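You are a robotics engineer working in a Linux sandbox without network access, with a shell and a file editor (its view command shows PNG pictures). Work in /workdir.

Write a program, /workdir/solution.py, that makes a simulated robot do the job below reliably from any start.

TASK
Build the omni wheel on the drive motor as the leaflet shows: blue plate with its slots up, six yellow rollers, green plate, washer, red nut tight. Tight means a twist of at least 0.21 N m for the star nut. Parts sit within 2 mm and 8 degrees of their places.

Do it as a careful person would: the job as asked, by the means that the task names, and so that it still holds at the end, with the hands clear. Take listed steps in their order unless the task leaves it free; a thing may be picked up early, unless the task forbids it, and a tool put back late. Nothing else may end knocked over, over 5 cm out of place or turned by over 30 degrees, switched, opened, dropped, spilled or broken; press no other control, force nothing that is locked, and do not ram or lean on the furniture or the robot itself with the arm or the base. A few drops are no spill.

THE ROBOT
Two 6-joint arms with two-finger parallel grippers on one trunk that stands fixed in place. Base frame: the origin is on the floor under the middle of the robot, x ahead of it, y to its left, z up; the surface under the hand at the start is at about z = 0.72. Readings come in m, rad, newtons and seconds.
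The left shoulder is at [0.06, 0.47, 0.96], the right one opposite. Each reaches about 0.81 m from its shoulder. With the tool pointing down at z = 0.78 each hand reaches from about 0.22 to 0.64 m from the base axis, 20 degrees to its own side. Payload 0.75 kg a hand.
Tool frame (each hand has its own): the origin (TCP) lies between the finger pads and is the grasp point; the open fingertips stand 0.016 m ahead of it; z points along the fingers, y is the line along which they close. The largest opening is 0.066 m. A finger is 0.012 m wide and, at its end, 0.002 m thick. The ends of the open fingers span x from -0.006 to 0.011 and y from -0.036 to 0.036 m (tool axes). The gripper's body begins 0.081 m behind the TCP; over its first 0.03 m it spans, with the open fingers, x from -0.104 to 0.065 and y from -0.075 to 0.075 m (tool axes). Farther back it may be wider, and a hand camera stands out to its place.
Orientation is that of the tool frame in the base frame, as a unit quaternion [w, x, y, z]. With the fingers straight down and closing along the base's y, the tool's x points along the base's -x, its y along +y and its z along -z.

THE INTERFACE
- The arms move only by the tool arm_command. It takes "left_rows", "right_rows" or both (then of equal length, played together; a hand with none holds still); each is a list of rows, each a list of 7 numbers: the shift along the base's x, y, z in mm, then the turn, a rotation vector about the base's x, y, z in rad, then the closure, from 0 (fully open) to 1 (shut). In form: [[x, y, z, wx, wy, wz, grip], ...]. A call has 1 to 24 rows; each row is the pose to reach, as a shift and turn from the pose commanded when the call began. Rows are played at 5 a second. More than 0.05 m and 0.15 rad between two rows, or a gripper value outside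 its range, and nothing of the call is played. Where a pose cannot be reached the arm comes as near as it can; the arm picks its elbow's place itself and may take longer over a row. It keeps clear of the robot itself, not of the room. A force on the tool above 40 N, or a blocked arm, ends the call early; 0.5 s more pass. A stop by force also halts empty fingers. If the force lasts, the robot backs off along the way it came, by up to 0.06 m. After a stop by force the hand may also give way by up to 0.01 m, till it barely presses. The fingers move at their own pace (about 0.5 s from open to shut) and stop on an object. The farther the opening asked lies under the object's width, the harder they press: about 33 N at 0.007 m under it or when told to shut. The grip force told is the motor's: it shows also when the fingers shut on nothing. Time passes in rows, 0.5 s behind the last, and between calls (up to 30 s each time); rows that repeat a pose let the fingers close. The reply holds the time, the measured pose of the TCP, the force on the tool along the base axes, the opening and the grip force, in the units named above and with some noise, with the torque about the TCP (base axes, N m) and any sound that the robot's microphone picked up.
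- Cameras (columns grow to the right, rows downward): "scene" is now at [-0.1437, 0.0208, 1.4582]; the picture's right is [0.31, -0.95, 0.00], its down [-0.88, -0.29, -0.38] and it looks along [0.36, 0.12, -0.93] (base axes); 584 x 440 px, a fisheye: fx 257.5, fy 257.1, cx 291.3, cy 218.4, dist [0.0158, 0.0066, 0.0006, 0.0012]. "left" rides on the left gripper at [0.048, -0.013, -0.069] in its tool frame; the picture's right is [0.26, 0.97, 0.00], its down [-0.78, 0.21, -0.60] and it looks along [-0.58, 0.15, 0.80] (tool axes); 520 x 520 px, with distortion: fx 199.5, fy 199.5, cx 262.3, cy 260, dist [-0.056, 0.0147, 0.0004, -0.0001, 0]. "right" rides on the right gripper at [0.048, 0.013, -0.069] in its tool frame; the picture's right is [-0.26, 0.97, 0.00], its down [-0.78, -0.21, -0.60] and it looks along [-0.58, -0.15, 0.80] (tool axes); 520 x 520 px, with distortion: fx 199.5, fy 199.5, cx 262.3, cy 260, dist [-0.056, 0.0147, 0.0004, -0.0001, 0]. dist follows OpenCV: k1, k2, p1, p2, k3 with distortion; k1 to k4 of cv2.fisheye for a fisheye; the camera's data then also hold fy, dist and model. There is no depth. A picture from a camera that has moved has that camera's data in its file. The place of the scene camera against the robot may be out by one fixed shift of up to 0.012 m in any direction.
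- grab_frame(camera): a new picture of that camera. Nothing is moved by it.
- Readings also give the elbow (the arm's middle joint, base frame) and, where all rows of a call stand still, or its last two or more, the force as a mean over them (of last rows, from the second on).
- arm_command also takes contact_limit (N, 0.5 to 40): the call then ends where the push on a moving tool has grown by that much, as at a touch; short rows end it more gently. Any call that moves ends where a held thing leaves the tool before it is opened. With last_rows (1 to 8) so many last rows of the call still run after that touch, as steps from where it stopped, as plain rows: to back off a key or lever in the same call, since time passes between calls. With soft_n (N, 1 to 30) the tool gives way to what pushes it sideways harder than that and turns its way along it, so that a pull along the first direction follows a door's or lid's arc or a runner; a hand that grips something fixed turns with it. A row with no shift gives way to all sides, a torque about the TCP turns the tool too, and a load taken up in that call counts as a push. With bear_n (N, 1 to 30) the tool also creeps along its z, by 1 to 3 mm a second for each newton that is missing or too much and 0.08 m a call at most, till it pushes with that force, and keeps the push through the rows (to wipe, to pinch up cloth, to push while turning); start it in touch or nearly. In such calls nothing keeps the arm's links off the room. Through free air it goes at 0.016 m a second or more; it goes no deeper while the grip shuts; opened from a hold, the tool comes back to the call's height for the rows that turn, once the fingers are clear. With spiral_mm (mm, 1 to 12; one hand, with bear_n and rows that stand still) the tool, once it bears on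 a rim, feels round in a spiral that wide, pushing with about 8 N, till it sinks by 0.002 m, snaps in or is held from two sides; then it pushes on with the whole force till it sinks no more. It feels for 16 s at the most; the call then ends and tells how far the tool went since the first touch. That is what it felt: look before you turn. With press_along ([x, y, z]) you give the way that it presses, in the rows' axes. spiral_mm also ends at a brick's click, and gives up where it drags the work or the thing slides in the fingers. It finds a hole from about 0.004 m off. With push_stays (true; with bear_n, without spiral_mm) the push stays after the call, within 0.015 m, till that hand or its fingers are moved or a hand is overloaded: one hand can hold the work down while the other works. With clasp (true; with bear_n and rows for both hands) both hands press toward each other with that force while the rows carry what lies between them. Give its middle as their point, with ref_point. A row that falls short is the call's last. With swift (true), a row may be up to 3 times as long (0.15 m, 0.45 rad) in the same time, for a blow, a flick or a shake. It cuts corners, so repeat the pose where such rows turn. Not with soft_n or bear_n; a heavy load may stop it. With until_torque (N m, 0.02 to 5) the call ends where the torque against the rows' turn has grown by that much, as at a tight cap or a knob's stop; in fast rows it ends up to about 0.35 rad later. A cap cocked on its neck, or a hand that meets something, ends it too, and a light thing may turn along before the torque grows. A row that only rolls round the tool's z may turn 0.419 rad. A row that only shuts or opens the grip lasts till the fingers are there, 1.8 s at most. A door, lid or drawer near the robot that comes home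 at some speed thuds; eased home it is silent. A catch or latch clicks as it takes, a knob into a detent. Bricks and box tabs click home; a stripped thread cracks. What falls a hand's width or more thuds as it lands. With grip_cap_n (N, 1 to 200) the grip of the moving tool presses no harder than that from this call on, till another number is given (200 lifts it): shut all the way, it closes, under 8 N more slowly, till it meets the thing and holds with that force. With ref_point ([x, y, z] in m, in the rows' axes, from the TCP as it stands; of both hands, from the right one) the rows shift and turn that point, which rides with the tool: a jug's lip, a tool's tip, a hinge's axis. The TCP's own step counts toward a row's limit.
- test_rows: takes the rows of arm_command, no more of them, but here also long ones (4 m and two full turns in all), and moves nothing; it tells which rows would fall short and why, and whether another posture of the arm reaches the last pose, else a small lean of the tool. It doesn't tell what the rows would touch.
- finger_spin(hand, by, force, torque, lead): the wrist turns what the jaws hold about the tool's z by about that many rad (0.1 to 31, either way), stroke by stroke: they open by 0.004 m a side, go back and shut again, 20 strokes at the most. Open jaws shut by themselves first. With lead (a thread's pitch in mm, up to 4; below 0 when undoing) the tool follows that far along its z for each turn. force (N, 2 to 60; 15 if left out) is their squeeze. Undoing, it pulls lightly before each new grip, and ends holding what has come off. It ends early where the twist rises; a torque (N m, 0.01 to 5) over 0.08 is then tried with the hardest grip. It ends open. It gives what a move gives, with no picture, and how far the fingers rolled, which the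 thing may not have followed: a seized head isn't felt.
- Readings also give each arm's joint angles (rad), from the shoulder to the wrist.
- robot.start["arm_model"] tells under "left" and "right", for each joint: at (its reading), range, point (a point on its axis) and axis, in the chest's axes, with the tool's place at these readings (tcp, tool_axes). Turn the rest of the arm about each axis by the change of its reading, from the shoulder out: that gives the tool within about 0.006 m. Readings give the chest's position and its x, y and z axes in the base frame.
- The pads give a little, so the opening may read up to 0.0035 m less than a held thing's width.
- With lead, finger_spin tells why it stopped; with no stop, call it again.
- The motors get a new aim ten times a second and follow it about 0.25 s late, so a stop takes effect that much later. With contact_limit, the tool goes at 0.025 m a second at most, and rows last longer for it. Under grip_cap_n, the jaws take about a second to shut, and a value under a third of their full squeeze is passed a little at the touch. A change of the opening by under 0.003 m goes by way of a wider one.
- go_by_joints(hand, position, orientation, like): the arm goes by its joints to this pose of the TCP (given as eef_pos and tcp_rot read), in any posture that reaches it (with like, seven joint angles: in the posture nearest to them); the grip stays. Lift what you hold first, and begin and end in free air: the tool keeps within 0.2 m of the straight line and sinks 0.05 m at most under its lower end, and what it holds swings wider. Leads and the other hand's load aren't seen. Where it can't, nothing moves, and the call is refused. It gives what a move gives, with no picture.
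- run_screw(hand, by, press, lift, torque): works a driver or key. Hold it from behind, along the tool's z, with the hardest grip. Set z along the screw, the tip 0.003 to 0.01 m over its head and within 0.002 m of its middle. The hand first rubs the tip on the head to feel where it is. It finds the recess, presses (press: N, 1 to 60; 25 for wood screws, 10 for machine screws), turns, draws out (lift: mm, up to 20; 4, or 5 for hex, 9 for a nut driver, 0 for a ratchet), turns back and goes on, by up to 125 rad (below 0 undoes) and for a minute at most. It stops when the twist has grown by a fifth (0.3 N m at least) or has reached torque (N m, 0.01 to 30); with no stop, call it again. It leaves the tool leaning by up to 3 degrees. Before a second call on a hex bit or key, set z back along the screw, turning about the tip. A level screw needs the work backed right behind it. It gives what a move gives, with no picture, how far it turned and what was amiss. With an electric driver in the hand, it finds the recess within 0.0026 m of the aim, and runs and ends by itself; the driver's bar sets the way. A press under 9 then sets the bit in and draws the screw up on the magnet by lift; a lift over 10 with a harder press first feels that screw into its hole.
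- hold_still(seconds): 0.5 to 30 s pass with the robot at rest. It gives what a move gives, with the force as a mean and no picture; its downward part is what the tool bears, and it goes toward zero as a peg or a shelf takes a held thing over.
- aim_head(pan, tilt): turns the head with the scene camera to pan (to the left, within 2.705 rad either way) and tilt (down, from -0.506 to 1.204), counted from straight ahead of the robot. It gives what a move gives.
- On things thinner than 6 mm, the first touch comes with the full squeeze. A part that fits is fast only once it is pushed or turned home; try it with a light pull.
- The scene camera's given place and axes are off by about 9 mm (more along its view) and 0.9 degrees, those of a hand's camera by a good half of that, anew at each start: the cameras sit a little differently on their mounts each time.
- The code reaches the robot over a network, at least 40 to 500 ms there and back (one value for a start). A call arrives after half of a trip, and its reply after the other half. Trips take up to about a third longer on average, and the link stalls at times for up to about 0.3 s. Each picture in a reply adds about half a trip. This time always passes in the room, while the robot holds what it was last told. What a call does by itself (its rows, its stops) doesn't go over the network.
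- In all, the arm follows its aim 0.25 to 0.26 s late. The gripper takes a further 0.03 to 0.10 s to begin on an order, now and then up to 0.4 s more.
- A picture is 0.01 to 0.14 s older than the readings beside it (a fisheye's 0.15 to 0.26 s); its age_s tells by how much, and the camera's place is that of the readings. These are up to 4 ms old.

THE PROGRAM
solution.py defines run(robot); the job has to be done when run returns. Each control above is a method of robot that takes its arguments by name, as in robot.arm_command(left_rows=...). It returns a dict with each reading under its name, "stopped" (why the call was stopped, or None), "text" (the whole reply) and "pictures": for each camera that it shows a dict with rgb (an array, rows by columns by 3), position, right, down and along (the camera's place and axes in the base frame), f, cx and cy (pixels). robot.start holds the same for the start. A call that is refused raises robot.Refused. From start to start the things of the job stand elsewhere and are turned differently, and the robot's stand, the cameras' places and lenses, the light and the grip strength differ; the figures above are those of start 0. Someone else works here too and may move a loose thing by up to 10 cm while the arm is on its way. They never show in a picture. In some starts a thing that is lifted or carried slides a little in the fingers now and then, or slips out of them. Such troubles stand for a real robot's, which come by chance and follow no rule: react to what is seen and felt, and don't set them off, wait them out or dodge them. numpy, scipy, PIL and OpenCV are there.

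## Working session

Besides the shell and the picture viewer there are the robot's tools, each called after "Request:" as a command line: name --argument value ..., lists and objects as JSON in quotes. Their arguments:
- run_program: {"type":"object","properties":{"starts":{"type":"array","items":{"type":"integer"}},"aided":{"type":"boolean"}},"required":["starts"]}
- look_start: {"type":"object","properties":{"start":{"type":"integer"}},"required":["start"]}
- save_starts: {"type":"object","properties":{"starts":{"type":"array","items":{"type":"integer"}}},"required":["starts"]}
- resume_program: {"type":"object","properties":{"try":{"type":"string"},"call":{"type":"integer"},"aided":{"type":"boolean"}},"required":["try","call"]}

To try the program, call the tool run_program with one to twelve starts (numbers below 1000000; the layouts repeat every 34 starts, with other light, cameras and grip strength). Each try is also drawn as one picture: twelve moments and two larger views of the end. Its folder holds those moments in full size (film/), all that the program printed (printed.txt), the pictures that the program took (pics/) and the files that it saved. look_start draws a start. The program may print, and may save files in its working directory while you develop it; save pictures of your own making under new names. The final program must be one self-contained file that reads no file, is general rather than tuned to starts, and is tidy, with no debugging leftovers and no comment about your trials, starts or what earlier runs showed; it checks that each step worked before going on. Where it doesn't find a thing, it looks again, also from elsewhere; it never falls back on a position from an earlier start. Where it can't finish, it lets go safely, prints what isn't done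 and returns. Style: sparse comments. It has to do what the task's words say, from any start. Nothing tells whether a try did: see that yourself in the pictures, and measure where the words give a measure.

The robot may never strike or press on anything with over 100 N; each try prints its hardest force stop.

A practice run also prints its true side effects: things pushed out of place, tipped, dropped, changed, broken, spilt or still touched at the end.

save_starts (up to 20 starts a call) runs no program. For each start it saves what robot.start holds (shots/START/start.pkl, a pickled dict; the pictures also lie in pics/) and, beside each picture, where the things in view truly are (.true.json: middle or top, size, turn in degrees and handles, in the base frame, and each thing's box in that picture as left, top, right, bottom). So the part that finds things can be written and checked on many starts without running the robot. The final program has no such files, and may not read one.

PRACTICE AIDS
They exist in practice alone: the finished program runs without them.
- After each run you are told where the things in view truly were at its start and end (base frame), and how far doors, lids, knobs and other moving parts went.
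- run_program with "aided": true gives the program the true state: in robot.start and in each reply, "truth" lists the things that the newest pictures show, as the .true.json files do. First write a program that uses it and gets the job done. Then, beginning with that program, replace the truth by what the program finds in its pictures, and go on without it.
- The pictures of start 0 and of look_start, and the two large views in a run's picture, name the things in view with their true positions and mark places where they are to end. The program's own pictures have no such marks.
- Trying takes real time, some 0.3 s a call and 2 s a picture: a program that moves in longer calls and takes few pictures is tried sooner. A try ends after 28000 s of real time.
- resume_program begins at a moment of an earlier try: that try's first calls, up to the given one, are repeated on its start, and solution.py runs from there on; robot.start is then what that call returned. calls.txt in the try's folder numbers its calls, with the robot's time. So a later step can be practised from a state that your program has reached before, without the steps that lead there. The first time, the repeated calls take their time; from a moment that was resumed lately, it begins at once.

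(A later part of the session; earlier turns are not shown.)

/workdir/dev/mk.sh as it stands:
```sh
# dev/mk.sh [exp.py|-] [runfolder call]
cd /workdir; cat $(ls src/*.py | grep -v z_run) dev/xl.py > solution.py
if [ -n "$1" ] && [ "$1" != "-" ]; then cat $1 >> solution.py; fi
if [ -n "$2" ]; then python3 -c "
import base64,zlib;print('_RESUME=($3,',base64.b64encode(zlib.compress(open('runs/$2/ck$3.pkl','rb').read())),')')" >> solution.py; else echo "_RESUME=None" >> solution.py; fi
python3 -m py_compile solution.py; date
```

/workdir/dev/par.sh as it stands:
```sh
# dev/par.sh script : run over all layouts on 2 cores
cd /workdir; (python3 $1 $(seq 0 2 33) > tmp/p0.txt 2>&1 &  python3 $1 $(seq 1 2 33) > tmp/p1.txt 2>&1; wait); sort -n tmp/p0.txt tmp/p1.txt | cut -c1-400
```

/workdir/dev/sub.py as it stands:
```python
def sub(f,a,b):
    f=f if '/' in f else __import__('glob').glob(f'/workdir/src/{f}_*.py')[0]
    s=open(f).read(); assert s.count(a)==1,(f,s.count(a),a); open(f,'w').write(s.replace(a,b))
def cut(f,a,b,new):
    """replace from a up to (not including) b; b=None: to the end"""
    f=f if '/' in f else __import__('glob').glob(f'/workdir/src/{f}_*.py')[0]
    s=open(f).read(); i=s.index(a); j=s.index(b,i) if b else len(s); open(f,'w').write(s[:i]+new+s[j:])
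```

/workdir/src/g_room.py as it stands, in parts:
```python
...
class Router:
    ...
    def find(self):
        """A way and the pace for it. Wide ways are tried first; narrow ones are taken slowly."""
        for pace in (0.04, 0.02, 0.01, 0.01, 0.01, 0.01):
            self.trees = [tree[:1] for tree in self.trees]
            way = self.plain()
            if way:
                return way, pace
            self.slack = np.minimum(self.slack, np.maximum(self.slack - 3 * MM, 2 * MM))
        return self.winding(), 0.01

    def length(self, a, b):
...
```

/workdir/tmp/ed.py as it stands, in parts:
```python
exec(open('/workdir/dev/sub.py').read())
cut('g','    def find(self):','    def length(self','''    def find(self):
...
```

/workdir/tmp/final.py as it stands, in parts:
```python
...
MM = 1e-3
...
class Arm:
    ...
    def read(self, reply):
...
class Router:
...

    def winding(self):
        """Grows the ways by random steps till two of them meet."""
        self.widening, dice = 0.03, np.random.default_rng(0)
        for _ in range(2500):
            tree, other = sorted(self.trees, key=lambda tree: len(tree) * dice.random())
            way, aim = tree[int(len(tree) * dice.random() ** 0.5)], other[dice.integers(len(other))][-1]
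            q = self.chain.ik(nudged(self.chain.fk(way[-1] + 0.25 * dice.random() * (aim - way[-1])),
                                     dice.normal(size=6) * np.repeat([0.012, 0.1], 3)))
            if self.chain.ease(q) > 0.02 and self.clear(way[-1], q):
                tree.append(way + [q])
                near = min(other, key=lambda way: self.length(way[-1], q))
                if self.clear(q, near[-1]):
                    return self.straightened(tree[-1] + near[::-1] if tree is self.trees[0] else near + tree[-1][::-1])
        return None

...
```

```bash
cd /workdir; python3 - <<'E'
exec(open('dev/sub.py').read())
sub('g','''        return self.winding(), 0.01
''','''        return self.winding(2 * MM) or self.winding(-1 * MM), 0.01
''')
sub('g','''    def winding(self):
        """Grows the ways by random steps till two of them meet."""
        self.widening, dice = 0.03, np.random.default_rng(0)
''','''    def winding(self, slack):
        """Grows the ways by random steps till two of them meet."""
        self.slack, self.widening, dice = np.minimum(self.slack, slack), 0.03, np.random.default_rng(0)
''')
E
python3 dev/final.py tmp/final.py; time sh dev/par.sh dev/plan.py
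```

```text
once: ['run']
undefined: set()
long: [] lines 2425
0 [0.45  0.015] bR3 rR0 rL0 rL0 rL0 rL0 rL0 gR13 wR0 nR4 S2.3 left 5 -109 132 14
1 [0.5   0.015] pl-1.3 pr2.8 <r 11/inf> rR25* pr2.9 pr2.9 [5,0] bR4 rR0 rR0 rL0 rL0 rL0 rR4 [8,5] rR0 gR16 wR4 nR5 S5.0 left 5 -82 72 20
2 [0.45  0.065] bR5 rR0 rR0 rL0 rL0 rL0 rL0 gR17 wR4 nR8 S1.4 left 2 -106 132 16
3 [0.45  0.265] bL1 rL0 rL0 rL0 rL0 rL0 rL0 gL0 wL3 nL0 S1.0 left 1 -136 132 15
4 [ 0.4   -0.135] bR0 rR0 rR0 rR0 rR0 rL0 rL0 gR0 wR0 nR2 S1.0 right 2 -15 132 15
5 [0.5   0.015] <n 7/inf> nR11* [7,3] bR5 rR0 rR0 rR0 rL0 rL0 rL0 gR13 wR4 nR5 S4.9 left 5 -82 72 12
6 [0.45  0.065] bL5 rL0 rL0 rL0 rL0 rL0 rL0 gR13 wR4 nR5 S1.4 left 2 -118 132 15
7 [ 0.45  -0.035] <r 6/inf> rR4* [4,0] bR3 rR0 rR0 rR0 rL0 rL0 rL0 gR10 wR0 nR0 S1.8 right 3 -12 132 12
8 [ 0.5   -0.085] bR3 rR0 rR0 rL0 rL0 rL0 rR4 [5,1] rR0 gR17 wR0 nR2 S1.8 right 3 -19 132 22
9 [0.45  0.165] <r 3/21> rL1* [4,0] bL3 rL0 rL0 rL0 rL0 rL0 rL0 gR13 [4,0] gL6 wL4 nL1 S1.0 left 2 -110 132 16
10 [ 0.45  -0.035] bR3 rR0 rR0 rL0 rL0 rL0 rL0 gR0 wR2 nR0 S1.8 right 3 -24 132 15
11 [ 0.45  -0.035] <r 4/8> bR3 rR0 rR0 rR0 rL0 rL0 rR2 [5,0] rR0 gR9 wR0 nR2 S1.8 right 3 -24 132 13
12 [ 0.45  -0.035] bR0 rR0 rR0 rR0 rR0 rL0 rL0 gR0 wR0 nR2 S1.8 right 3 -24 132 15
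13 [ 0.5   -0.135] <r 3/inf> rR3* [4,0] bR2 rR0 rR0 rR0 rR0 rL0 rL0 gR6 wR2 nR0 S1.3 right 2 -35 132 13
14 [ 0.45  -0.035] <r 3/6> bR3 rR0 rR0 rR0 rL0 rL0 rR3 [5,1] rR0 gR9 wR0 nR2 S1.8 right 3 -24 132 21
15 [ 0.45  -0.135] bR0 rR0 rR0 rR0 rL0 rL0 rL1 [6,2] rR0 gR0 wR2 nR2 S1.2 right 3 -19 132 13
16 [ 0.5   -0.135] <r 5/inf> rR3* [4,0] bR2 rR0 rR0 rR0 rR0 rL0 rL0 gR19 wR2 nR2 S1.3 right 2 -23 132 20
17 [ 0.45  -0.135] bR2 rR0 rR0 rL0 rL0 rL1 [5,1] rR0 rL0 [5,1] rR0 gR0 wR2 nR2 S1.1 right 2 -19 132 9
18 [0.45  0.015] bR3 rR0 rR0 rR0 rL0 rL0 rL0 gR14 wR0 nR0 S2.3 left 5 -109 132 15
19 [ 0.55  -0.085] <r 6/inf> rR1* [4,0] bR0 rR0 rR0 rR0 rR0 rR0 rL0 gR17 wR0 nR5 S4.8 right 4 2 72 10
20 [0.5   0.015] bR5 rR0 rR0 rL0 rL0 rL0 rL0 gR15 wR4 nR5 S5.2 left 5 -70 72 12
21 [ 0.45  -0.035] pl1.5 pr5.4 <r 9/inf> <n 7/inf> nR13* [5,1] pl1.5 pr5.4 <r 9/inf> rR25* pr5.4 pr5.4 [3,0] bR3 rR0 rR0 rL0 rL0 rL0 rL0 gR14 wR2 nR0 S1.8 right 3 -24 132 34
22 [0.45  0.065] bR5 rL0 rL0 rL0 rL0 rL0 rL0 gR16 wR4 nL3 S1.4 left 2 -118 132 16
23 [0.45  0.065] <r 8/inf> pl3.0 pr-1024.9 <r 11/inf> rL14* [4,0] pl3.0 pr-1024.9 <r 11/inf> rL25* pl3.2 pl3.2 [4,0] bR5 rL0 rL0 rL0 rL0 rL0 rL0 gR17 wR4 nL3 S1.4 left 2 -106 132 23
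24 [0.5   0.065] bL5 rL0 rL0 rL0 rL0 rL0 rR0 gR19 wR2 [6,1] wL3 nR6 S2.3 left 5 -103 132 10
25 [ 0.45  -0.035] <r 8/inf> rR0* [3,0] bR2 rR0 rR0 rR0 rL0 rL0 rL0 gR2 wR2 nR4 S1.8 right 3 -12 132 12
26 [0.45  0.165] <r 5/inf> rL6* [4,0] bL0 rL0 rL0 rL0 rL0 rL0 rL0 gL12 wL4 nL1 S1.0 left 2 -110 132 18
27 [ 0.5   -0.035] bR3 rR0 rR0 rL0 rL0 rL0 rL0 gR9 wR3 nR5 S4.7 right 4 9 72 15
28 [ 0.45  -0.035] bR3 rR0 rR0 rR0 rL0 rL0 rL0 gR10 wR0 nR2 S1.8 right 3 -24 132 11
29 [ 0.45  -0.085] bR2 rR0 rR0 rR0 rR0 rL0 rL0 gR2 wR2 nR0 S1.3 right 2 -27 132 12
30 [0.45  0.165] <r 2/6> <g 8/8> bL4 rL0 rL0 rL0 rL0 rL0 rL22 [4,0] rL0 gL25 wR2 [5,0] wL2 nR5 [4,0] nL0 S1.0 left 2 -110 132 17
31 [ 0.45  -0.035] bR3 rR0 rR0 rR0 rL0 rL0 rL0 gR10 wR2 nR0 S1.8 right 3 -24 132 13
32 [ 0.45  -0.085] bR2 rR0 rR0 rR0 rL0 rL0 rL0 gR6 wR2 nR6 S1.3 right 2 -27 132 11
33 [ 0.45  -0.135] <r 3/22> <r 4/inf> rR2* [4,0] <r 4/inf> rR3* [4,0] bR2 rR0 rR0 rR0 rR0 rL0 rL0 gR6 wR2 nR0 S1.1 right 2 -19 132 14
real	4m23.876s
user	8m33.913s
sys	0m0.385s
```

```bash
cd /workdir; cat dev/xl.py; cat dev/stat.py; cat tmp/end.py
```

```text
import pickle,time,io,base64,zlib,traceback,os
np.set_printoptions(precision=4,suppress=True,linewidth=200)
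_LOG=[]; _FITS=[]; _CALLS=[]; _REC=[None]
_NAMES={'blue plate':'slotted plate','roller':'wheel roller','green plate':'cover plate','washer':'thick washer','nut':'star nut'}
_MID={'blue plate':-4.0,'roller':0,'green plate':8,'washer':2.5,'nut':12.5}
def mmdeg(g): return np.round(g*[1e3,1e3,1e3,1/DEG,1/DEG,1/DEG],1).tolist()
def _show(x):
    if isinstance(x,Thing):
        T=x.place(); p=apply(T,[0,0,_MID.get(x.kind.name,0)*MM]); s=f"{x.kind.name}@{np.round(p*1e3,1).tolist()} yaw {heading(T[:3,0])/DEG:.1f} tilt {(np.arcsin(abs(T[2,0])) if x.kind is ROLLER else np.arccos(min(T[2,2],1)))/DEG:.1f}"
        tr=[t for t in (_REC[0].truth or []) if t['name']==_NAMES.get(x.kind.name)]
        if tr:
            t=min(tr,key=lambda t:np.linalg.norm(t['centre']-p)); s+=f" | err {np.round((p-t['centre'])*1e3,1).tolist()} yaw {wrap(heading(T[:3,0])-t['yaw']*DEG,x.kind.period or 1e-9)/DEG:.1f} tilt {t['tilt']}"
        return s
    return str(x)
class _P(pickle.Pickler):
    def persistent_id(s,o):
        if o is _REC[0]: return 'robot'
        return s.names.get(id(o))
class _U(pickle.Unpickler):
    def persistent_load(s,n): return _REC[0] if n=='robot' else _named()[n]
def _named():
    d={k:v for k,v in globals().items() if isinstance(v,(Kind,Shape,Grip)) or (isinstance(v,type) and v.__module__==Job.__module__)}
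    for k,v in list(d.items()):
        if isinstance(v,Kind): d.update({f'{k}.{i}':g for i,g in enumerate(v.grips)})
    return d
def _flush():
    open('log.txt','w').write('\n'.join(_LOG)+'\n'); pickle.dump((_FITS,_CALLS),open('log.pkl','wb'))
def L(*a):
    r=_REC[0]
    if a[0]=='fit':
        _,view,thing,fit,d,blur=a; name=thing.kind.name if thing else 'fingers'
        _FITS.append(dict(n=r.pic,cam=view.arm.name,name=name,T=fit.T,share=fit.share,count=fit.count,odd=fit.odd,blur=blur,d=d,opening=view.arm.opening,lens=r.job.gauge.lens[view.arm.name],camera=r.job.gauge.camera(view.arm),
            others=[(t.kind.name,t.place()) for t in r.job.gauge.things if t is not thing]))
        _LOG.append(f"{r.n:4d}      fit#{len(_FITS)-1} {name} pic {r.pic} share {fit.share:.2f} n {fit.count:.0f} odd {fit.odd:.0f} blur {blur:.1f} d {mmdeg(d)}")
    elif a[0]=='slide':
        _,arm,before,pred,step,extra,err=a; f=lambda v,k=1:np.round(v*1e3,k).tolist()
        _LOG.append(f"{r.n:4d} {r.clock:5.0f}   slide {f(step)} extra {f(extra)} err {f(err)} | q-pred {f(arm.q-before-pred)} pred {[int(x) for x in f(pred,0)]}")
    elif a[0]=='follow':
        _,arm,q=a; _LOG.append(f"{r.n:4d} {r.clock:5.0f}   follow {arm.name[0]} err {mmdeg(gap(arm.true.fk(q),arm.tool()))} half {np.round(arm.play[6:]*1e3,1).tolist()} bend {arm.q[2]-arm.chain.crook:.2f}")
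    elif a[0]=='checkpoint':
        b=io.BytesIO(); p=_P(b); p.names={id(v):k for k,v in _named().items()}
        for arm in a[1].arms: arm.reply={k:v for k,v in arm.reply.items() if k not in('pictures','truth')}
        v=a[1].head_view; v.maps={}; v.rgb=v.rgb.astype(np.uint8); p.dump(a[1:]); v.rgb=v.rgb.astype(np.float32); open(f'ck{r.n}.pkl','wb').write(b.getvalue()); _LOG.append(f'{r.n:4d} {r.clock:5.0f} checkpoint'); _flush()
    else: _LOG.append(f'{r.n:4d} {r.clock:5.0f} '+' '.join(map(_show,a))); r.troubles+=a[0]=='trouble' and 'anew' not in str(a[1])
class Recorder:
    def __init__(s,robot,n=0): s._r=robot; s.start=robot.start; s.Refused=robot.Refused; s.n=n; s.pic=0; s.clock=robot.start.get('clock',0); s.truth=None; s.troubles=0
    def __getattr__(s,name):
        f=getattr(s._r,name)
        def call(**k):
            if s.clock>_CAP[0] or s.troubles>_CAP[1]: raise _Stop('cap')
            s.n+=1; r=f(**k); s.clock=r.get('clock',s.clock)
            if name=='grab_frame':
                s.pic=s.n
                if r.get('truth'): s.truth=r['truth']['things'] if isinstance(r['truth'],dict) else r['truth']
            _CALLS.append((s.n,name,k,{a:b for a,b in r.items() if a!='pictures'}))
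            if r.get('stopped'): L('STOPPED',r['stopped'])
            if 'sound' in r and r['sound']: L('SOUND',r['sound'])
            return r
        return call
def run(robot):
    t0=time.time(); r=_REC[0]=Recorder(robot,_RESUME[0] if _RESUME else 0)
    try:
        if _RESUME:
            state=_U(io.BytesIO(zlib.decompress(base64.b64decode(_RESUME[1])))).load(); r.job=state[0]; r.job.head_view.rgb=r.job.head_view.rgb.astype(np.float32); resume(*state)
        else:
            r.job=Job(r); main(r.job)
    except BaseException:
        L(traceback.format_exc()); print(traceback.format_exc().splitlines()[-1][-100:])
    _flush(); print('real',round(time.time()-t0),'sim',round(r.clock),'calls',r.n,'troubles',r.troubles)
def main(job):
    job.build(); job.persist(job.withdraw); print('tight',job.tight)
def resume(job):
    job.assemble(); job.persist(job.withdraw); print('tight',job.tight)
class _Stop(BaseException): pass
_CAP=[2600,14]
import glob,re,sys,collections
S=collections.defaultdict(collections.Counter)
for pre in sys.argv[1:]:
  for f in sorted(glob.glob(f'/workdir/runs/{pre}_start*/log.txt')):
    kind=None; w=[]; dev=[]
    for l in open(f):
        m=re.search(r' held \[.*\] ([a-z ]+)@',l)
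        if m: kind=m.group(1)
        if ' landed ' in l: w=[]; dev=[]; land=l.split('landed')[1].strip()
        m=re.search(r'slide .* err \[(.*?), (.*?), (.*?)\]',l)
        if m: dev.append(tuple(map(float,m.groups())))
        m=re.search(r' wiggled? ([-\d.]+)',l)
        if m: w.append(round(float(m.group(1)),1))
        m=re.search(r' down ([-\d.]+)',l)
        if m:
            S[kind]['n']+=1; S[kind]['wiggle']+=bool(w); lat=max((x*x+y*y)**.5 for x,y,z in dev)
            if w or lat>3.5: print(f.split('/')[-2],l.split()[0],kind,w,'down',round(float(m.group(1)),1),'lat',round(lat,1),land[:17])
        m=re.search(r' trouble (.*)',l)
        if m: S['troubles'][m.group(1)[:50]]+=1
for k,v in S.items(): print(k,dict(v))
import pickle,glob,json,sys,numpy as np
for f in sorted(glob.glob(f'/workdir/runs/{sys.argv[1]}*/log.pkl')):
    F,C=pickle.load(open(f,'rb')); last={}; R=[]
    for n,name,k,r in C:
        t=r.get('truth')
        if not t or name!='grab_frame': continue
        t=t['things'] if isinstance(t,dict) else t
        for x in t: last[x['name']]=(n,x)
        rr=[x for x in t if x['name']=='wheel roller']
        if len(rr)>=3: R=(n,rr)
    if 'thick washer' not in last or 'cover plate' not in last: continue
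    m=np.array(last['star nut'][1]['centre'])
    w=lambda a:(a+30)%60-30
    print(f[14:-8],len(C),[(k[:5],last[k][0],w(last[k][1]['yaw']-30),last[k][1]['tilt'],((np.array(last[k][1]['centre'])-m)[:2]*1e3).round().astype(int).tolist()) for k in('slotted plate','cover plate','thick washer')],R[0],[(round(np.linalg.norm((x['centre']-m)[:2])*1e3),round(x['centre'][2]*1e3)-807,w(x['yaw'])) for x in R[1]])
print(list(last)); print(last['cover plate'])
```

```bash
cd /workdir; rm -rf src_031; cp -r src src_031; sh dev/mk.sh -
```

```text
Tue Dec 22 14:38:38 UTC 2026
```

Request:
run_program --starts '[146,147,148,149,150,151,152,153,154,155,156,157]'

```text
start 146: the program ran to its end; ended at 958 s after 561 calls; force stops 0; side effects: none; picture: runs/031_start146/film.png
truly, at the start (base frame, m): slotted plate middle [0.404, -0.183, 0.742], turned -67.0 degrees; wheel roller middle [0.31, 0.026, 0.73], turned 84.0 degrees; wheel roller middle [0.374, -0.053, 0.731], turned -154.0 degrees; wheel roller middle [0.377, 0.125, 0.739], turned -152.0 degrees; wheel roller middle [0.365, 0.307, 0.73], turned -124.0 degrees; wheel roller middle [0.295, 0.209, 0.73], turned 84.0 degrees; wheel roller middle [0.364, -0.014, 0.73], turned -172.0 degrees; cover plate middle [0.561, -0.302, 0.728], turned -148.0 degrees; thick washer middle [0.424, -0.266, 0.741], turned -77.0 degrees; star nut middle [0.584, -0.187, 0.732], turned -79.0 degrees; roller holder middle [0.383, 0.141, 0.726], turned -91.0 degrees; wheel leaflet middle [0.541, 0.255, 0.853], turned -90.0 degrees; plate holder middle [0.411, -0.213, 0.731], turned -77.0 degrees
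truly, at the end (base frame, m): slotted plate middle [0.45, -0.035, 0.805], turned 33.0 degrees; wheel roller middle [0.479, -0.016, 0.807], turned 124.0 degrees; wheel roller middle [0.422, -0.054, 0.807], turned 123.0 degrees; wheel roller middle [0.42, -0.02, 0.807], turned 64.0 degrees; wheel roller middle [0.481, -0.05, 0.807], turned 63.0 degrees; wheel roller middle [0.453, -0.069, 0.807], turned -176.0 degrees; wheel roller middle [0.448, -0.001, 0.807], turned -177.0 degrees; cover plate middle [0.45, -0.035, 0.818], turned -146.0 degrees; thick washer middle [0.45, -0.034, 0.828], turned 16.0 degrees; star nut middle [0.45, -0.035, 0.843], turned -19.0 degrees; wheel leaflet middle [0.541, 0.255, 0.853], turned -90.0 degrees; plate holder middle [0.412, -0.212, 0.731], turned -77.0 degrees; roller holder middle [0.382, 0.141, 0.726], turned -91.0 degrees
tight True
real 1664 sim 958 calls 561 troubles 0

start 147: the program ran to its end; ended at 1034 s after 650 calls; force stops 0; side effects: none; picture: runs/031_start147/film.png
truly, at the start (base frame, m): slotted plate middle [0.372, -0.16, 0.742], turned -81.0 degrees; wheel roller middle [0.538, -0.1, 0.73], turned 24.0 degrees; wheel roller middle [0.371, -0.085, 0.731], turned 120.0 degrees; wheel roller middle [0.4, 0.093, 0.73], turned 33.0 degrees; wheel roller middle [0.34, 0.352, 0.73], turned -81.0 degrees; wheel roller middle [0.599, -0.047, 0.73], turned -60.0 degrees; wheel roller middle [0.313, 0.018, 0.731], turned 3.0 degrees; cover plate middle [0.542, -0.242, 0.728], turned 171.0 degrees; thick washer middle [0.37, -0.245, 0.741], turned -91.0 degrees; star nut middle [0.299, -0.043, 0.732], turned -118.0 degrees; roller holder middle [0.315, 0.17, 0.726], turned -89.0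 degrees; wheel leaflet middle [0.539, 0.253, 0.853], turned -92.0 degrees; plate holder middle [0.371, -0.19, 0.731], turned -91.0 degrees
truly, at the end (base frame, m): slotted plate middle [0.45, -0.035, 0.805], turned -149.0 degrees; wheel roller middle [0.479, -0.017, 0.807], turned -58.0 degrees; wheel roller middle [0.449, -0.001, 0.807], turned -179.0 degrees; wheel roller middle [0.479, -0.051, 0.807], turned -119.0 degrees; wheel roller middle [0.42, -0.019, 0.807], turned 62.0 degrees; wheel roller middle [0.451, -0.069, 0.807], turned -179.0 degrees; cover plate middle [0.45, -0.035, 0.818], turned 151.0 degrees; thick washer middle [0.45, -0.036, 0.828], turned 0.0 degrees; star nut middle [0.45, -0.035, 0.843], turned 129.0 degrees; wheel leaflet middle [0.539, 0.253, 0.853], turned -92.0 degrees; roller holder middle [0.315, 0.17, 0.726], turned -89.0 degrees; plate holder middle [0.372, -0.189, 0.731], turned -92.0 degrees
tight True
real 1819 sim 1034 calls 650 troubles 2

start 148: the program ran to its end; ended at 996 s after 555 calls; force stops 0; side effects: none; picture: runs/031_start148/film.png
truly, at the start (base frame, m): slotted plate middle [0.397, -0.195, 0.742], turned -94.0 degrees; wheel roller middle [0.297, -0.099, 0.73], turned 68.0 degrees; wheel roller middle [0.322, -0.042, 0.73], turned 173.0 degrees; wheel roller middle [0.503, -0.121, 0.73], turned -148.0 degrees; wheel roller middle [0.314, 0.007, 0.73], turned -102.0 degrees; wheel roller middle [0.377, 0.033, 0.73], turned 103.0 degrees; wheel roller middle [0.354, 0.289, 0.73], turned -110.0 degrees; cover plate middle [0.562, -0.333, 0.728], turned 90.0 degrees; thick washer middle [0.376, -0.277, 0.741], turned -104.0 degrees; star nut middle [0.48, -0.379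, 0.732], turned 87.0 degrees; roller holder middle [0.355, 0.15, 0.726], turned -90.0 degrees; wheel leaflet middle [0.523, 0.24, 0.853], turned -93.0 degrees; plate holder middle [0.389, -0.224, 0.731], turned -104.0 degrees
truly, at the end (base frame, m): slotted plate middle [0.45, -0.035, 0.805], turned 148.0 degrees; wheel roller middle [0.42, -0.051, 0.807], turned 118.0 degrees; wheel roller middle [0.449, -0.069, 0.807], turned -2.0 degrees; wheel roller middle [0.451, -0.001, 0.807], turned -1.0 degrees; wheel roller middle [0.421, -0.017, 0.807], turned 58.0 degrees; wheel roller middle [0.479, -0.053, 0.807], turned -122.0 degrees; cover plate middle [0.45, -0.035, 0.818], turned -152.0 degrees; thick washer middle [0.45, -0.035, 0.828], turned -176.0 degrees; star nut middle [0.45, -0.035, 0.843], turned -150.0 degrees; plate holder middle [0.386, -0.225, 0.731], turned -104.0 degrees; wheel leaflet middle [0.523, 0.24, 0.853], turned -93.0 degrees; roller holder middle [0.355, 0.15, 0.726], turned -90.0 degrees
tight True
real 1750 sim 996 calls 555 troubles 2

start 149: the program ran to its end; ended at 962 s after 598 calls; force stops 0; side effects: none; picture: runs/031_start149/film.png
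truly, at the start (base frame, m): slotted plate middle [0.415, -0.254, 0.742], turned -77.0 degrees; wheel roller middle [0.402, 0.214, 0.73], turned 147.0 degrees; wheel roller middle [0.438, 0.162, 0.73], turned -179.0 degrees; wheel roller middle [0.51, -0.213, 0.731], turned 5.0 degrees; wheel roller middle [0.4, -0.098, 0.73], turned 108.0 degrees; wheel roller middle [0.619, -0.159, 0.73], turned -177.0 degrees; wheel roller middle [0.318, -0.26, 0.73], turned 133.0 degrees; cover plate middle [0.533, -0.33, 0.728], turned -2.0 degrees; thick washer middle [0.419, -0.339, 0.741], turned -87.0 degrees; star nut middle [0.386, -0.415, 0.732], turned -101.0 degrees; roller holder middle [0.405, 0.05, 0.726], turned -90.0 degrees; plate holder middle [0.417, -0.284, 0.731], turned -87.0 degrees; wheel leaflet middle [0.591, 0.155, 0.853], turned -90.0 degrees
truly, at the end (base frame, m): slotted plate middle [0.5, -0.135, 0.805], turned -151.0 degrees; wheel roller middle [0.471, -0.118, 0.807], turned 58.0 degrees; wheel roller middle [0.501, -0.101, 0.807], turned 178.0 degrees; wheel roller middle [0.47, -0.151, 0.807], turned -61.0 degrees; wheel roller middle [0.53, -0.119, 0.807], turned 118.0 degrees; wheel roller middle [0.499, -0.169, 0.807], turned -2.0 degrees; wheel roller middle [0.529, -0.153, 0.807], turned -122.0 degrees; cover plate middle [0.5, -0.135, 0.818], turned 28.0 degrees; thick washer middle [0.5, -0.135, 0.828], turned 106.0 degrees; star nut middle [0.5, -0.135, 0.843], turned 106.0 degrees; plate holder middle [0.416, -0.284, 0.731], turned -87.0 degrees; folded orange t-shirt middle [0.25, 0.763, 0.772], turned -90.0 degrees; folded orange t-shirt middle [0.25, 0.758, 0.751], turned -89.0 degrees; folded orange t-shirt middle [0.25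, 0.763, 0.73], turned -91.0 degrees
tight True
real 1789 sim 962 calls 598 troubles 1

start 150: the program ran to its end; ended at 987 s after 621 calls; force stops 0; side effects: none; picture: runs/031_start150/film.png
truly, at the start (base frame, m): slotted plate middle [0.375, -0.17, 0.742], turned -77.0 degrees; wheel roller middle [0.415, -0.001, 0.741], turned 7.0 degrees; wheel roller middle [0.559, -0.079, 0.73], turned 31.0 degrees; wheel roller middle [0.33, 0.032, 0.73], turned 110.0 degrees; wheel roller middle [0.287, -0.04, 0.73], turned 113.0 degrees; wheel roller middle [0.29, 0.206, 0.73], turned 12.0 degrees; wheel roller middle [0.282, -0.193, 0.73], turned 145.0 degrees; cover plate middle [0.392, -0.358, 0.728], turned 135.0 degrees; thick washer middle [0.38, -0.255, 0.741], turned -87.0 degrees; star nut middle [0.507, -0.276, 0.732], turned -74.0 degrees; plate holder middle [0.377, -0.2, 0.731], turned -87.0 degrees; roller holder middle [0.355, 0.15, 0.726], turned -90.0 degrees; wheel leaflet middle [0.529, 0.244, 0.853], turned -90.0 degrees
truly, at the end (base frame, m): slotted plate middle [0.45, -0.035, 0.805], turned 28.0 degrees; wheel roller middle [0.479, -0.019, 0.807], turned 118.0 degrees; wheel roller middle [0.478, -0.053, 0.807], turned -122.0 degrees; wheel roller middle [0.45, -0.001, 0.807], turned 178.0 degrees; wheel roller middle [0.421, -0.018, 0.807], turned -122.0 degrees; wheel roller middle [0.448, -0.069, 0.807], turned -2.0 degrees; cover plate middle [0.45, -0.035, 0.818], turned 28.0 degrees; thick washer middle [0.45, -0.035, 0.828], turned 61.0 degrees; star nut middle [0.45, -0.035, 0.843], turned -103.0 degrees; wheel leaflet middle [0.529, 0.244, 0.853], turned -90.0 degrees; plate holder middle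 [0.377, -0.2, 0.731], turned -86.0 degrees; roller holder middle [0.355, 0.15, 0.726], turned -90.0 degrees
tight True
real 1858 sim 987 calls 621 troubles 1

start 151: the program ran to its end; ended at 955 s after 575 calls; force stops 0; side effects: none; picture: runs/031_start151/film.png
truly, at the start (base frame, m): slotted plate middle [0.37, -0.295, 0.742], turned -53.0 degrees; wheel roller middle [0.304, -0.132, 0.73], turned 176.0 degrees; wheel roller middle [0.349, 0.172, 0.73], turned -88.0 degrees; wheel roller middle [0.275, 0.136, 0.73], turned -141.0 degrees; wheel roller middle [0.319, -0.191, 0.73], turned -71.0 degrees; wheel roller middle [0.341, -0.184, 0.73], turned -87.0 degrees; wheel roller middle [0.274, 0.087, 0.73], turned 88.0 degrees; cover plate middle [0.593, -0.243, 0.728], turned 61.0 degrees; thick washer middle [0.409, -0.37, 0.741], turned -63.0 degrees; star nut middle [0.523, -0.417, 0.732], turned 83.0 degrees; wheel leaflet middle [0.522, 0.147, 0.853], turned -92.0 degrees; roller holder middle [0.355, 0.05, 0.726], turned -90.0 degrees; plate holder middle [0.383, -0.321, 0.731], turned -63.0 degrees
truly, at the end (base frame, m): slotted plate middle [0.45, -0.135, 0.805], turned 90.0 degrees; wheel roller middle [0.421, -0.119, 0.807], turned -120.0 degrees; wheel roller middle [0.48, -0.118, 0.807], turned 120.0 degrees; wheel roller middle [0.45, -0.17, 0.807], turned 180.0 degrees; wheel roller middle [0.421, -0.152, 0.807], turned -60.0 degrees; wheel roller middle [0.45, -0.101, 0.807], turned 0.0 degrees; cover plate middle [0.45, -0.135, 0.818], turned 30.0 degrees; thick washer middle [0.45, -0.135, 0.828], turned 161.0 degrees; star nut middle [0.45, -0.135, 0.843], turned 149.0 degrees; plate holder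 middle [0.383, -0.321, 0.731], turned -63.0 degrees; folded orange t-shirt middle [0.2, 0.763, 0.772], turned -90.0 degrees; folded orange t-shirt middle [0.2, 0.758, 0.751], turned -89.0 degrees; folded orange t-shirt middle [0.2, 0.763, 0.73], turned -91.0 degrees
tight True
real 1820 sim 955 calls 575 troubles 0

start 152: the program ran to its end; ended at 992 s after 616 calls; force stops 0; side effects: none; picture: runs/031_start152/film.png
truly, at the start (base frame, m): slotted plate middle [0.414, -0.285, 0.742], turned -93.0 degrees; wheel roller middle [0.523, -0.181, 0.738], turned 31.0 degrees; wheel roller middle [0.401, -0.082, 0.73], turned -116.0 degrees; wheel roller middle [0.329, 0.115, 0.73], turned -102.0 degrees; wheel roller middle [0.395, -0.134, 0.73], turned 23.0 degrees; wheel roller middle [0.604, -0.105, 0.73], turned -73.0 degrees; wheel roller middle [0.435, 0.199, 0.73], turned 54.0 degrees; cover plate middle [0.636, -0.21, 0.728], turned -92.0 degrees; thick washer middle [0.394, -0.367, 0.741], turned -103.0 degrees; star nut middle [0.522, -0.304, 0.732], turned 154.0 degrees; plate holder middle [0.407, -0.314, 0.731], turned -103.0 degrees; roller holder middle [0.405, 0.05, 0.726], turned -90.0 degrees; wheel leaflet middle [0.591, 0.155, 0.853], turned -90.0 degrees
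truly, at the end (base frame, m): slotted plate middle [0.5, -0.135, 0.805], turned 30.0 degrees; wheel roller middle [0.471, -0.152, 0.807], turned -61.0 degrees; wheel roller middle [0.5, -0.101, 0.807], turned 180.0 degrees; wheel roller middle [0.471, -0.118, 0.807], turned 60.0 degrees; wheel roller middle [0.5, -0.169, 0.807], turned 180.0 degrees; wheel roller middle [0.529, -0.118, 0.807], turned -59.0 degrees; wheel roller middle [0.529, -0.153, 0.807], turned 60.0 degrees; cover plate middle [0.5, -0.135, 0.818], turned -150.0 degrees; thick washer middle [0.5, -0.134, 0.828], turned 28.0 degrees; star nut middle [0.5, -0.135, 0.843], turned -162.0 degrees; plate holder middle [0.407, -0.314, 0.731], turned -103.0 degrees; folded orange t-shirt middle [0.25, 0.763, 0.772], turned -90.0 degrees; folded orange t-shirt middle [0.25, 0.758, 0.751], turned -89.0 degrees; folded orange t-shirt middle [0.25, 0.763, 0.73], turned -91.0 degrees
tight True
real 1807 sim 992 calls 616 troubles 1

start 153: the program ran to its end; ended at 1063 s after 622 calls; force stops 0; side effects: none; picture: runs/031_start153/film.png
truly, at the start (base frame, m): slotted plate middle [0.358, -0.279, 0.742], turned -64.0 degrees; wheel roller middle [0.35, 0.112, 0.733], turned -88.0 degrees; wheel roller middle [0.349, -0.178, 0.73], turned -177.0 degrees; wheel roller middle [0.541, -0.246, 0.73], turned 74.0 degrees; wheel roller middle [0.597, -0.182, 0.73], turned -170.0 degrees; wheel roller middle [0.369, 0.157, 0.73], turned -164.0 degrees; cover plate middle [0.57, -0.361, 0.728], turned 106.0 degrees; thick washer middle [0.382, -0.36, 0.741], turned -74.0 degrees; star nut middle [0.481, -0.465, 0.732], turned 125.0 degrees; roller holder middle [0.339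, 0.023, 0.726], turned -101.0 degrees; wheel leaflet middle [0.535, 0.166, 0.853], turned -89.0 degrees; plate holder middle [0.367, -0.307, 0.731], turned -74.0 degrees
truly, at the end (base frame, m): slotted plate middle [0.45, -0.135, 0.805], turned 86.0 degrees; wheel roller middle [0.452, -0.101, 0.807], turned 176.0 degrees; wheel roller middle [0.419, -0.149, 0.807], turned -64.0 degrees; wheel roller middle [0.447, -0.169, 0.807], turned -4.0 degrees; wheel roller middle [0.478, -0.154, 0.807], turned 56.0 degrees; wheel roller middle [0.481, -0.12, 0.807], turned -65.0 degrees; wheel roller middle [0.422, -0.116, 0.807], turned 56.0 degrees; cover plate middle [0.45, -0.135, 0.818], turned -154.0 degrees; thick washer middle [0.451, -0.135, 0.828], turned 118.0 degrees; star nut middle [0.45, -0.135, 0.843], turned -103.0 degrees; plate holder middle [0.367, -0.308, 0.731], turned -74.0 degrees; folded orange t-shirt middle [0.199, 0.763, 0.772], turned -90.0 degrees; folded orange t-shirt middle [0.2, 0.758, 0.751], turned -89.0 degrees; folded orange t-shirt middle [0.2, 0.764, 0.73], turned -91.0 degrees; wheel leaflet middle [0.535, 0.166, 0.853], turned -89.0 degrees
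tight True
real 2011 sim 1062 calls 622 troubles 1

start 154: the program ran to its end; ended at 933 s after 548 calls; force stops 0; side effects: none; picture: runs/031_start154/film.png
truly, at the start (base frame, m): slotted plate middle [0.384, -0.109, 0.742], turned -90.0 degrees; wheel roller middle [0.34, -0.002, 0.73], turned -163.0 degrees; wheel roller middle [0.32, 0.064, 0.73], turned 148.0 degrees; wheel roller middle [0.371, 0.322, 0.73], turned 155.0 degrees; wheel roller middle [0.384, 0.077, 0.73], turned -56.0 degrees; wheel roller middle [0.274, 0.116, 0.73], turned 67.0 degrees; wheel roller middle [0.271, 0.276, 0.73], turned -132.0 degrees; cover plate middle [0.535, -0.115, 0.728], turned 129.0 degrees; thick washer middle [0.369, -0.192, 0.741], turned -100.0 degrees; star nut middle [0.531, -0.26, 0.732], turned -68.0 degrees; roller holder middle [0.355, 0.2, 0.726], turned -90.0 degrees; wheel leaflet middle [0.54, 0.305, 0.853], turned -90.0 degrees; plate holder middle [0.379, -0.138, 0.731], turned -100.0 degrees
truly, at the end (base frame, m): slotted plate middle [0.45, 0.015, 0.805], turned -152.0 degrees; wheel roller middle [0.42, -0.001, 0.807], turned 118.0 degrees; wheel roller middle [0.48, 0.031, 0.807], turned -62.0 degrees; wheel roller middle [0.421, 0.033, 0.807], turned 58.0 degrees; wheel roller middle [0.449, -0.019, 0.807], turned -2.0 degrees; wheel roller middle [0.479, -0.002, 0.807], turned 58.0 degrees; wheel roller middle [0.451, 0.049, 0.807], turned 179.0 degrees; cover plate middle [0.45, 0.015, 0.818], turned 148.0 degrees; thick washer middle [0.451, 0.015, 0.828], turned -158.0 degrees; star nut middle [0.45, 0.015, 0.843], turned -13.0 degrees; wheel leaflet middle [0.54, 0.305, 0.853], turned -90.0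 degrees; roller holder middle [0.355, 0.2, 0.726], turned -90.0 degrees; plate holder middle [0.379, -0.138, 0.731], turned -100.0 degrees
tight True
real 1620 sim 933 calls 548 troubles 0

start 155: the program ran to its end; ended at 901 s after 512 calls; force stops 0; side effects: none; picture: runs/031_start155/film.png
truly, at the start (base frame, m): slotted plate middle [0.503, -0.211, 0.742], turned -88.0 degrees; wheel roller middle [0.372, 0.096, 0.73], turned -154.0 degrees; wheel roller middle [0.451, -0.023, 0.73], turned 9.0 degrees; wheel roller middle [0.392, -0.007, 0.73], turned 104.0 degrees; wheel roller middle [0.494, 0.304, 0.73], turned -85.0 degrees; wheel roller middle [0.424, -0.01, 0.73], turned -171.0 degrees; cover plate middle [0.639, -0.195, 0.728], turned -123.0 degrees; thick washer middle [0.491, -0.295, 0.741], turned -98.0 degrees; star nut middle [0.677, -0.33, 0.732], turned 162.0 degrees; plate holder middle [0.499, -0.24, 0.731], turned -98.0 degrees; roller holder middle [0.453, 0.12, 0.726], turned -89.0 degrees; wheel leaflet middle [0.631, 0.194, 0.853], turned -93.0 degrees
truly, at the end (base frame, m): cover plate middle [0.55, -0.085, 0.818], turned -90.0 degrees; star nut middle [0.677, -0.33, 0.732], turned 162.0 degrees; wheel leaflet middle [0.631, 0.194, 0.853], turned -93.0 degrees; roller holder middle [0.453, 0.12, 0.726], turned -89.0 degrees; plate holder middle [0.499, -0.24, 0.731], turned -98.0 degrees
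<run_path>.Hopeless: no washer is to be seen
real 1471 sim 900 calls 512 troubles 2

start 156: the program ran to its end; ended at 1240 s after 668 calls; force stops 0; side effects: none; picture: runs/031_start156/film.png
truly, at the start (base frame, m): slotted plate middle [0.418, -0.165, 0.742], turned -73.0 degrees; wheel roller middle [0.426, 0.122, 0.73], turned 32.0 degrees; wheel roller middle [0.426, 0.241, 0.74], turned -126.0 degrees; wheel roller middle [0.416, 0.053, 0.73], turned -13.0 degrees; wheel roller middle [0.313, 0.146, 0.731], turned 120.0 degrees; wheel roller middle [0.464, -0.102, 0.73], turned 174.0 degrees; wheel roller middle [0.338, 0.085, 0.73], turned -61.0 degrees; cover plate middle [0.56, -0.184, 0.728], turned 122.0 degrees; thick washer middle [0.428, -0.25, 0.741], turned -83.0 degrees; star nut middle [0.364, -0.038, 0.732], turned 66.0 degrees; plate holder middle [0.422, -0.195, 0.731], turned -83.0 degrees; roller holder middle [0.404, 0.239, 0.726], turned -85.0 degrees; wheel leaflet middle [0.578, 0.308, 0.853], turned -93.0 degrees
truly, at the end (base frame, m): slotted plate middle [0.5, 0.015, 0.805], turned 30.0 degrees; wheel roller middle [0.47, 0.032, 0.807], turned 60.0 degrees; wheel roller middle [0.5, 0.049, 0.807], turned 0.0 degrees; wheel roller middle [0.5, -0.019, 0.807], turned 0.0 degrees; wheel roller middle [0.529, -0.002, 0.807], turned 60.0 degrees; wheel roller middle [0.529, 0.032, 0.807], turned -60.0 degrees; wheel roller middle [0.47, -0.002, 0.807], turned -60.0 degrees; cover plate middle [0.5, 0.015, 0.818], turned 150.0 degrees; thick washer middle [0.499, 0.015, 0.828], turned -158.0 degrees; star nut middle [0.5, 0.015, 0.843], turned 68.0 degrees; roller holder middle [0.402, 0.241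, 0.726], turned -85.0 degrees; wheel leaflet middle [0.578, 0.308, 0.853], turned -93.0 degrees; plate holder middle [0.42, -0.198, 0.731], turned -82.0 degrees
tight True
real 2207 sim 1240 calls 668 troubles 3

start 157: the program ran to its end; ended at 1016 s after 615 calls; force stops 0; side effects: none; picture: runs/031_start157/film.png
truly, at the start (base frame, m): slotted plate middle [0.439, -0.232, 0.742], turned -45.0 degrees; wheel roller middle [0.495, -0.01, 0.738], turned -161.0 degrees; wheel roller middle [0.291, -0.136, 0.73], turned 101.0 degrees; wheel roller middle [0.354, 0.313, 0.73], turned -89.0 degrees; wheel roller middle [0.395, 0.119, 0.739], turned -126.0 degrees; wheel roller middle [0.278, 0.107, 0.73], turned 147.0 degrees; wheel roller middle [0.297, 0.324, 0.73], turned -144.0 degrees; cover plate middle [0.357, 0.004, 0.728], turned 163.0 degrees; thick washer middle [0.488, -0.301, 0.741], turned -55.0 degrees; star nut middle [0.573, 0.0, 0.732], turned 80.0 degrees; plate holder middle [0.456, -0.256, 0.731], turned -55.0 degrees; roller holder middle [0.355, 0.15, 0.726], turned -90.0 degrees; wheel leaflet middle [0.542, 0.253, 0.853], turned -92.0 degrees
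truly, at the end (base frame, m): slotted plate middle [0.45, -0.035, 0.805], turned -88.0 degrees; wheel roller middle [0.421, -0.053, 0.807], turned -58.0 degrees; wheel roller middle [0.479, -0.017, 0.807], turned -57.0 degrees; wheel roller middle [0.42, -0.019, 0.807], turned -118.0 degrees; wheel roller middle [0.451, -0.069, 0.807], turned 2.0 degrees; wheel roller middle [0.449, -0.001, 0.807], turned 2.0 degrees; wheel roller middle [0.48, -0.051, 0.807], turned -119.0 degrees; cover plate middle [0.45, -0.035, 0.818], turned -148.0 degrees; thick washer middle [0.45, -0.035, 0.828], turned -131.0 degrees; star nut middle [0.45, -0.035, 0.843], turned -81.0 degrees; plate holder middle [0.454, -0.255, 0.731], turned -56.0 degrees; wheel leaflet middle [0.542, 0.253, 0.853], turned -92.0 degrees; roller holder middle [0.354, 0.15, 0.726], turned -90.0 degrees
tight True
real 1841 sim 1016 calls 615 troubles 2
```

```bash
cd /workdir; python3 dev/stat.py 031; grep -h "trouble\|SOUND\|STOPPED" runs/031_start*/log.txt | head -60; grep -n "washer" runs/031_start155/log.txt | grep -v "fit#" | head -50 | cut -c1-200
```

```text
031_start146 194 roller [4.4, -1.0] down -1.0 lat 3.2 [0.1, 0.2, 0.0, -
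031_start147 437 washer [16.6, 16.6] down 16.6 lat 3.2 [-0.6, 0.0, -0.1,
031_start148 321 green plate [12.7, 4.5] down 0.2 lat 0.9 [-0.5, -0.3, -0.1
031_start149 373 green plate [12.9, 7.0] down 1.2 lat 0.6 [0.4, 0.0, 0.2, 0
031_start150 382 green plate [12.8, 9.3] down 1.1 lat 1.6 [-0.4, 0.0, 0.4, 
031_start151 336 green plate [13.1, 9.6] down 0.6 lat 1.1 [-0.7, -0.5, -0.0
031_start152 381 green plate [13.1, 9.2] down 0.8 lat 1.5 [0.1, -0.5, 0.1, 
031_start153 235 roller [6.5, 1.2] down 1.2 lat 3.0 [-0.5, -0.6, -0.3
031_start153 476 nut [5.1, 0.8] down 0.7 lat 1.4 [-0.4, -0.1, 1.0,
031_start154 387 nut [5.2, 0.5] down 0.4 lat 1.1 [0.3, -0.3, 1.2, 
031_start155 376 roller [2.0, -2.0] down -2.0 lat 1.2 [-0.6, 0.5, 1.2, 
031_start155 442 washer [10.0, 6.7] down 6.7 lat 1.7 [0.1, 0.2, 1.3, -
031_start156 72 blue plate [5.2, 5.1, 4.8, 3.9] down 3.9 lat 1.2 [0.1, 0.0, -0.5, 
031_start156 94 blue plate [23.4, 19.5, 12.7, 6.8] down 2.0 lat 2.4 [-0.5, -0.1, 0.2,
031_start156 337 green plate [14.4, 10.9, 8.7, 7.0, 6.9, 5.8, 5.2, 4.0] down 1.4 lat 1.5 [-0.3, -0.0, -0.5
031_start157 216 roller [10.1, 6.0] down 6.0 lat 2.5 [-0.1, -0.3, 0.1,
031_start157 274 roller [4.0, -1.0] down -1.0 lat 1.8 [-0.6, -0.4, 0.9,
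blue plate {'n': 13, 'wiggle': 2}
roller {'n': 86, 'wiggle': 5}
green plate {'n': 12, 'wiggle': 6}
washer {'n': 13, 'wiggle': 2}
nut {'n': 12, 'wiggle': 2}
troubles {'the grip on the roller failed': 4, 'the roller has to be gripped anew': 5, "the washer doesn't go down": 1, 'the roller is no longer where it was': 2, 'the arm is held up': 2, "the roller doesn't sit right": 2, "the washer doesn't sit right": 1, "the blue plate doesn't go down": 1, "the roller doesn't go down": 1, 'the nut is no longer where it was': 1}
 421   688 STOPPED stopped in row 21 (right hand): the torque grew by the amount asked; the commanded pose is now the measured one
  81   146 trouble the grip on the roller failed
 322   486 trouble the roller has to be gripped anew
 438   642 trouble the washer doesn't go down
  73   150 trouble the roller is no longer where it was
  90   178 trouble the grip on the roller failed
 146   234 trouble the grip on the roller failed
  29    78 trouble the arm is held up
 307   465 trouble the roller has to be gripped anew
 257   414 trouble the roller has to be gripped anew
 117   200 trouble the roller doesn't sit right
 244   405 trouble the roller doesn't sit right
 339   539 trouble the roller has to be gripped anew
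 162   300 trouble the grip on the roller failed
 333   570 trouble the roller has to be gripped anew
 450   764 trouble the washer doesn't sit right
  73   168 trouble the blue plate doesn't go down
 170   335 trouble the roller is no longer where it was
 316   577 trouble the arm is held up
 217   365 trouble the roller doesn't go down
 425   652 trouble the nut is no longer where it was
112:  55   125 spotted washer@[487.1, -295.8, 741.1] yaw 0.7 tilt 0.3
666: 410   696 plan right washer@[487.5, -296.4, 741.1] yaw 0.7 tilt 0.3 4 0
670: 413   701 seen washer@[488.2, -297.0, 740.0] yaw 1.2 tilt 0.3
674: 416   708 seen washer@[487.3, -296.7, 741.2] yaw 1.4 tilt 0.1
679: 419   712 seen washer@[488.1, -297.0, 740.7] yaw 1.5 tilt 0.6
689: 426   721 seen washer@[487.1, -296.2, 741.1] yaw 1.5 tilt 0.4
698: 432   729 held [-1.8, 0.3, -1.6, -0.2, 1.4, 0.2] washer@[489.0, -295.7, 779.2] yaw 1.2 tilt 1.8
703: 434   734 held [-1.5, -0.5, -1.6, -1.9, 0.6, 1.0] washer@[546.8, -87.3, 877.6] yaw 74.9 tilt 2.2
708: 437   738 held [-1.5, -0.6, -1.6, -2.3, 0.3, 1.1] washer@[547.2, -86.5, 855.4] yaw 75.8 tilt 0.4
732: 450   764 trouble the washer doesn't sit right
931:<run_path>.Hopeless: no washer is to be seen
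```

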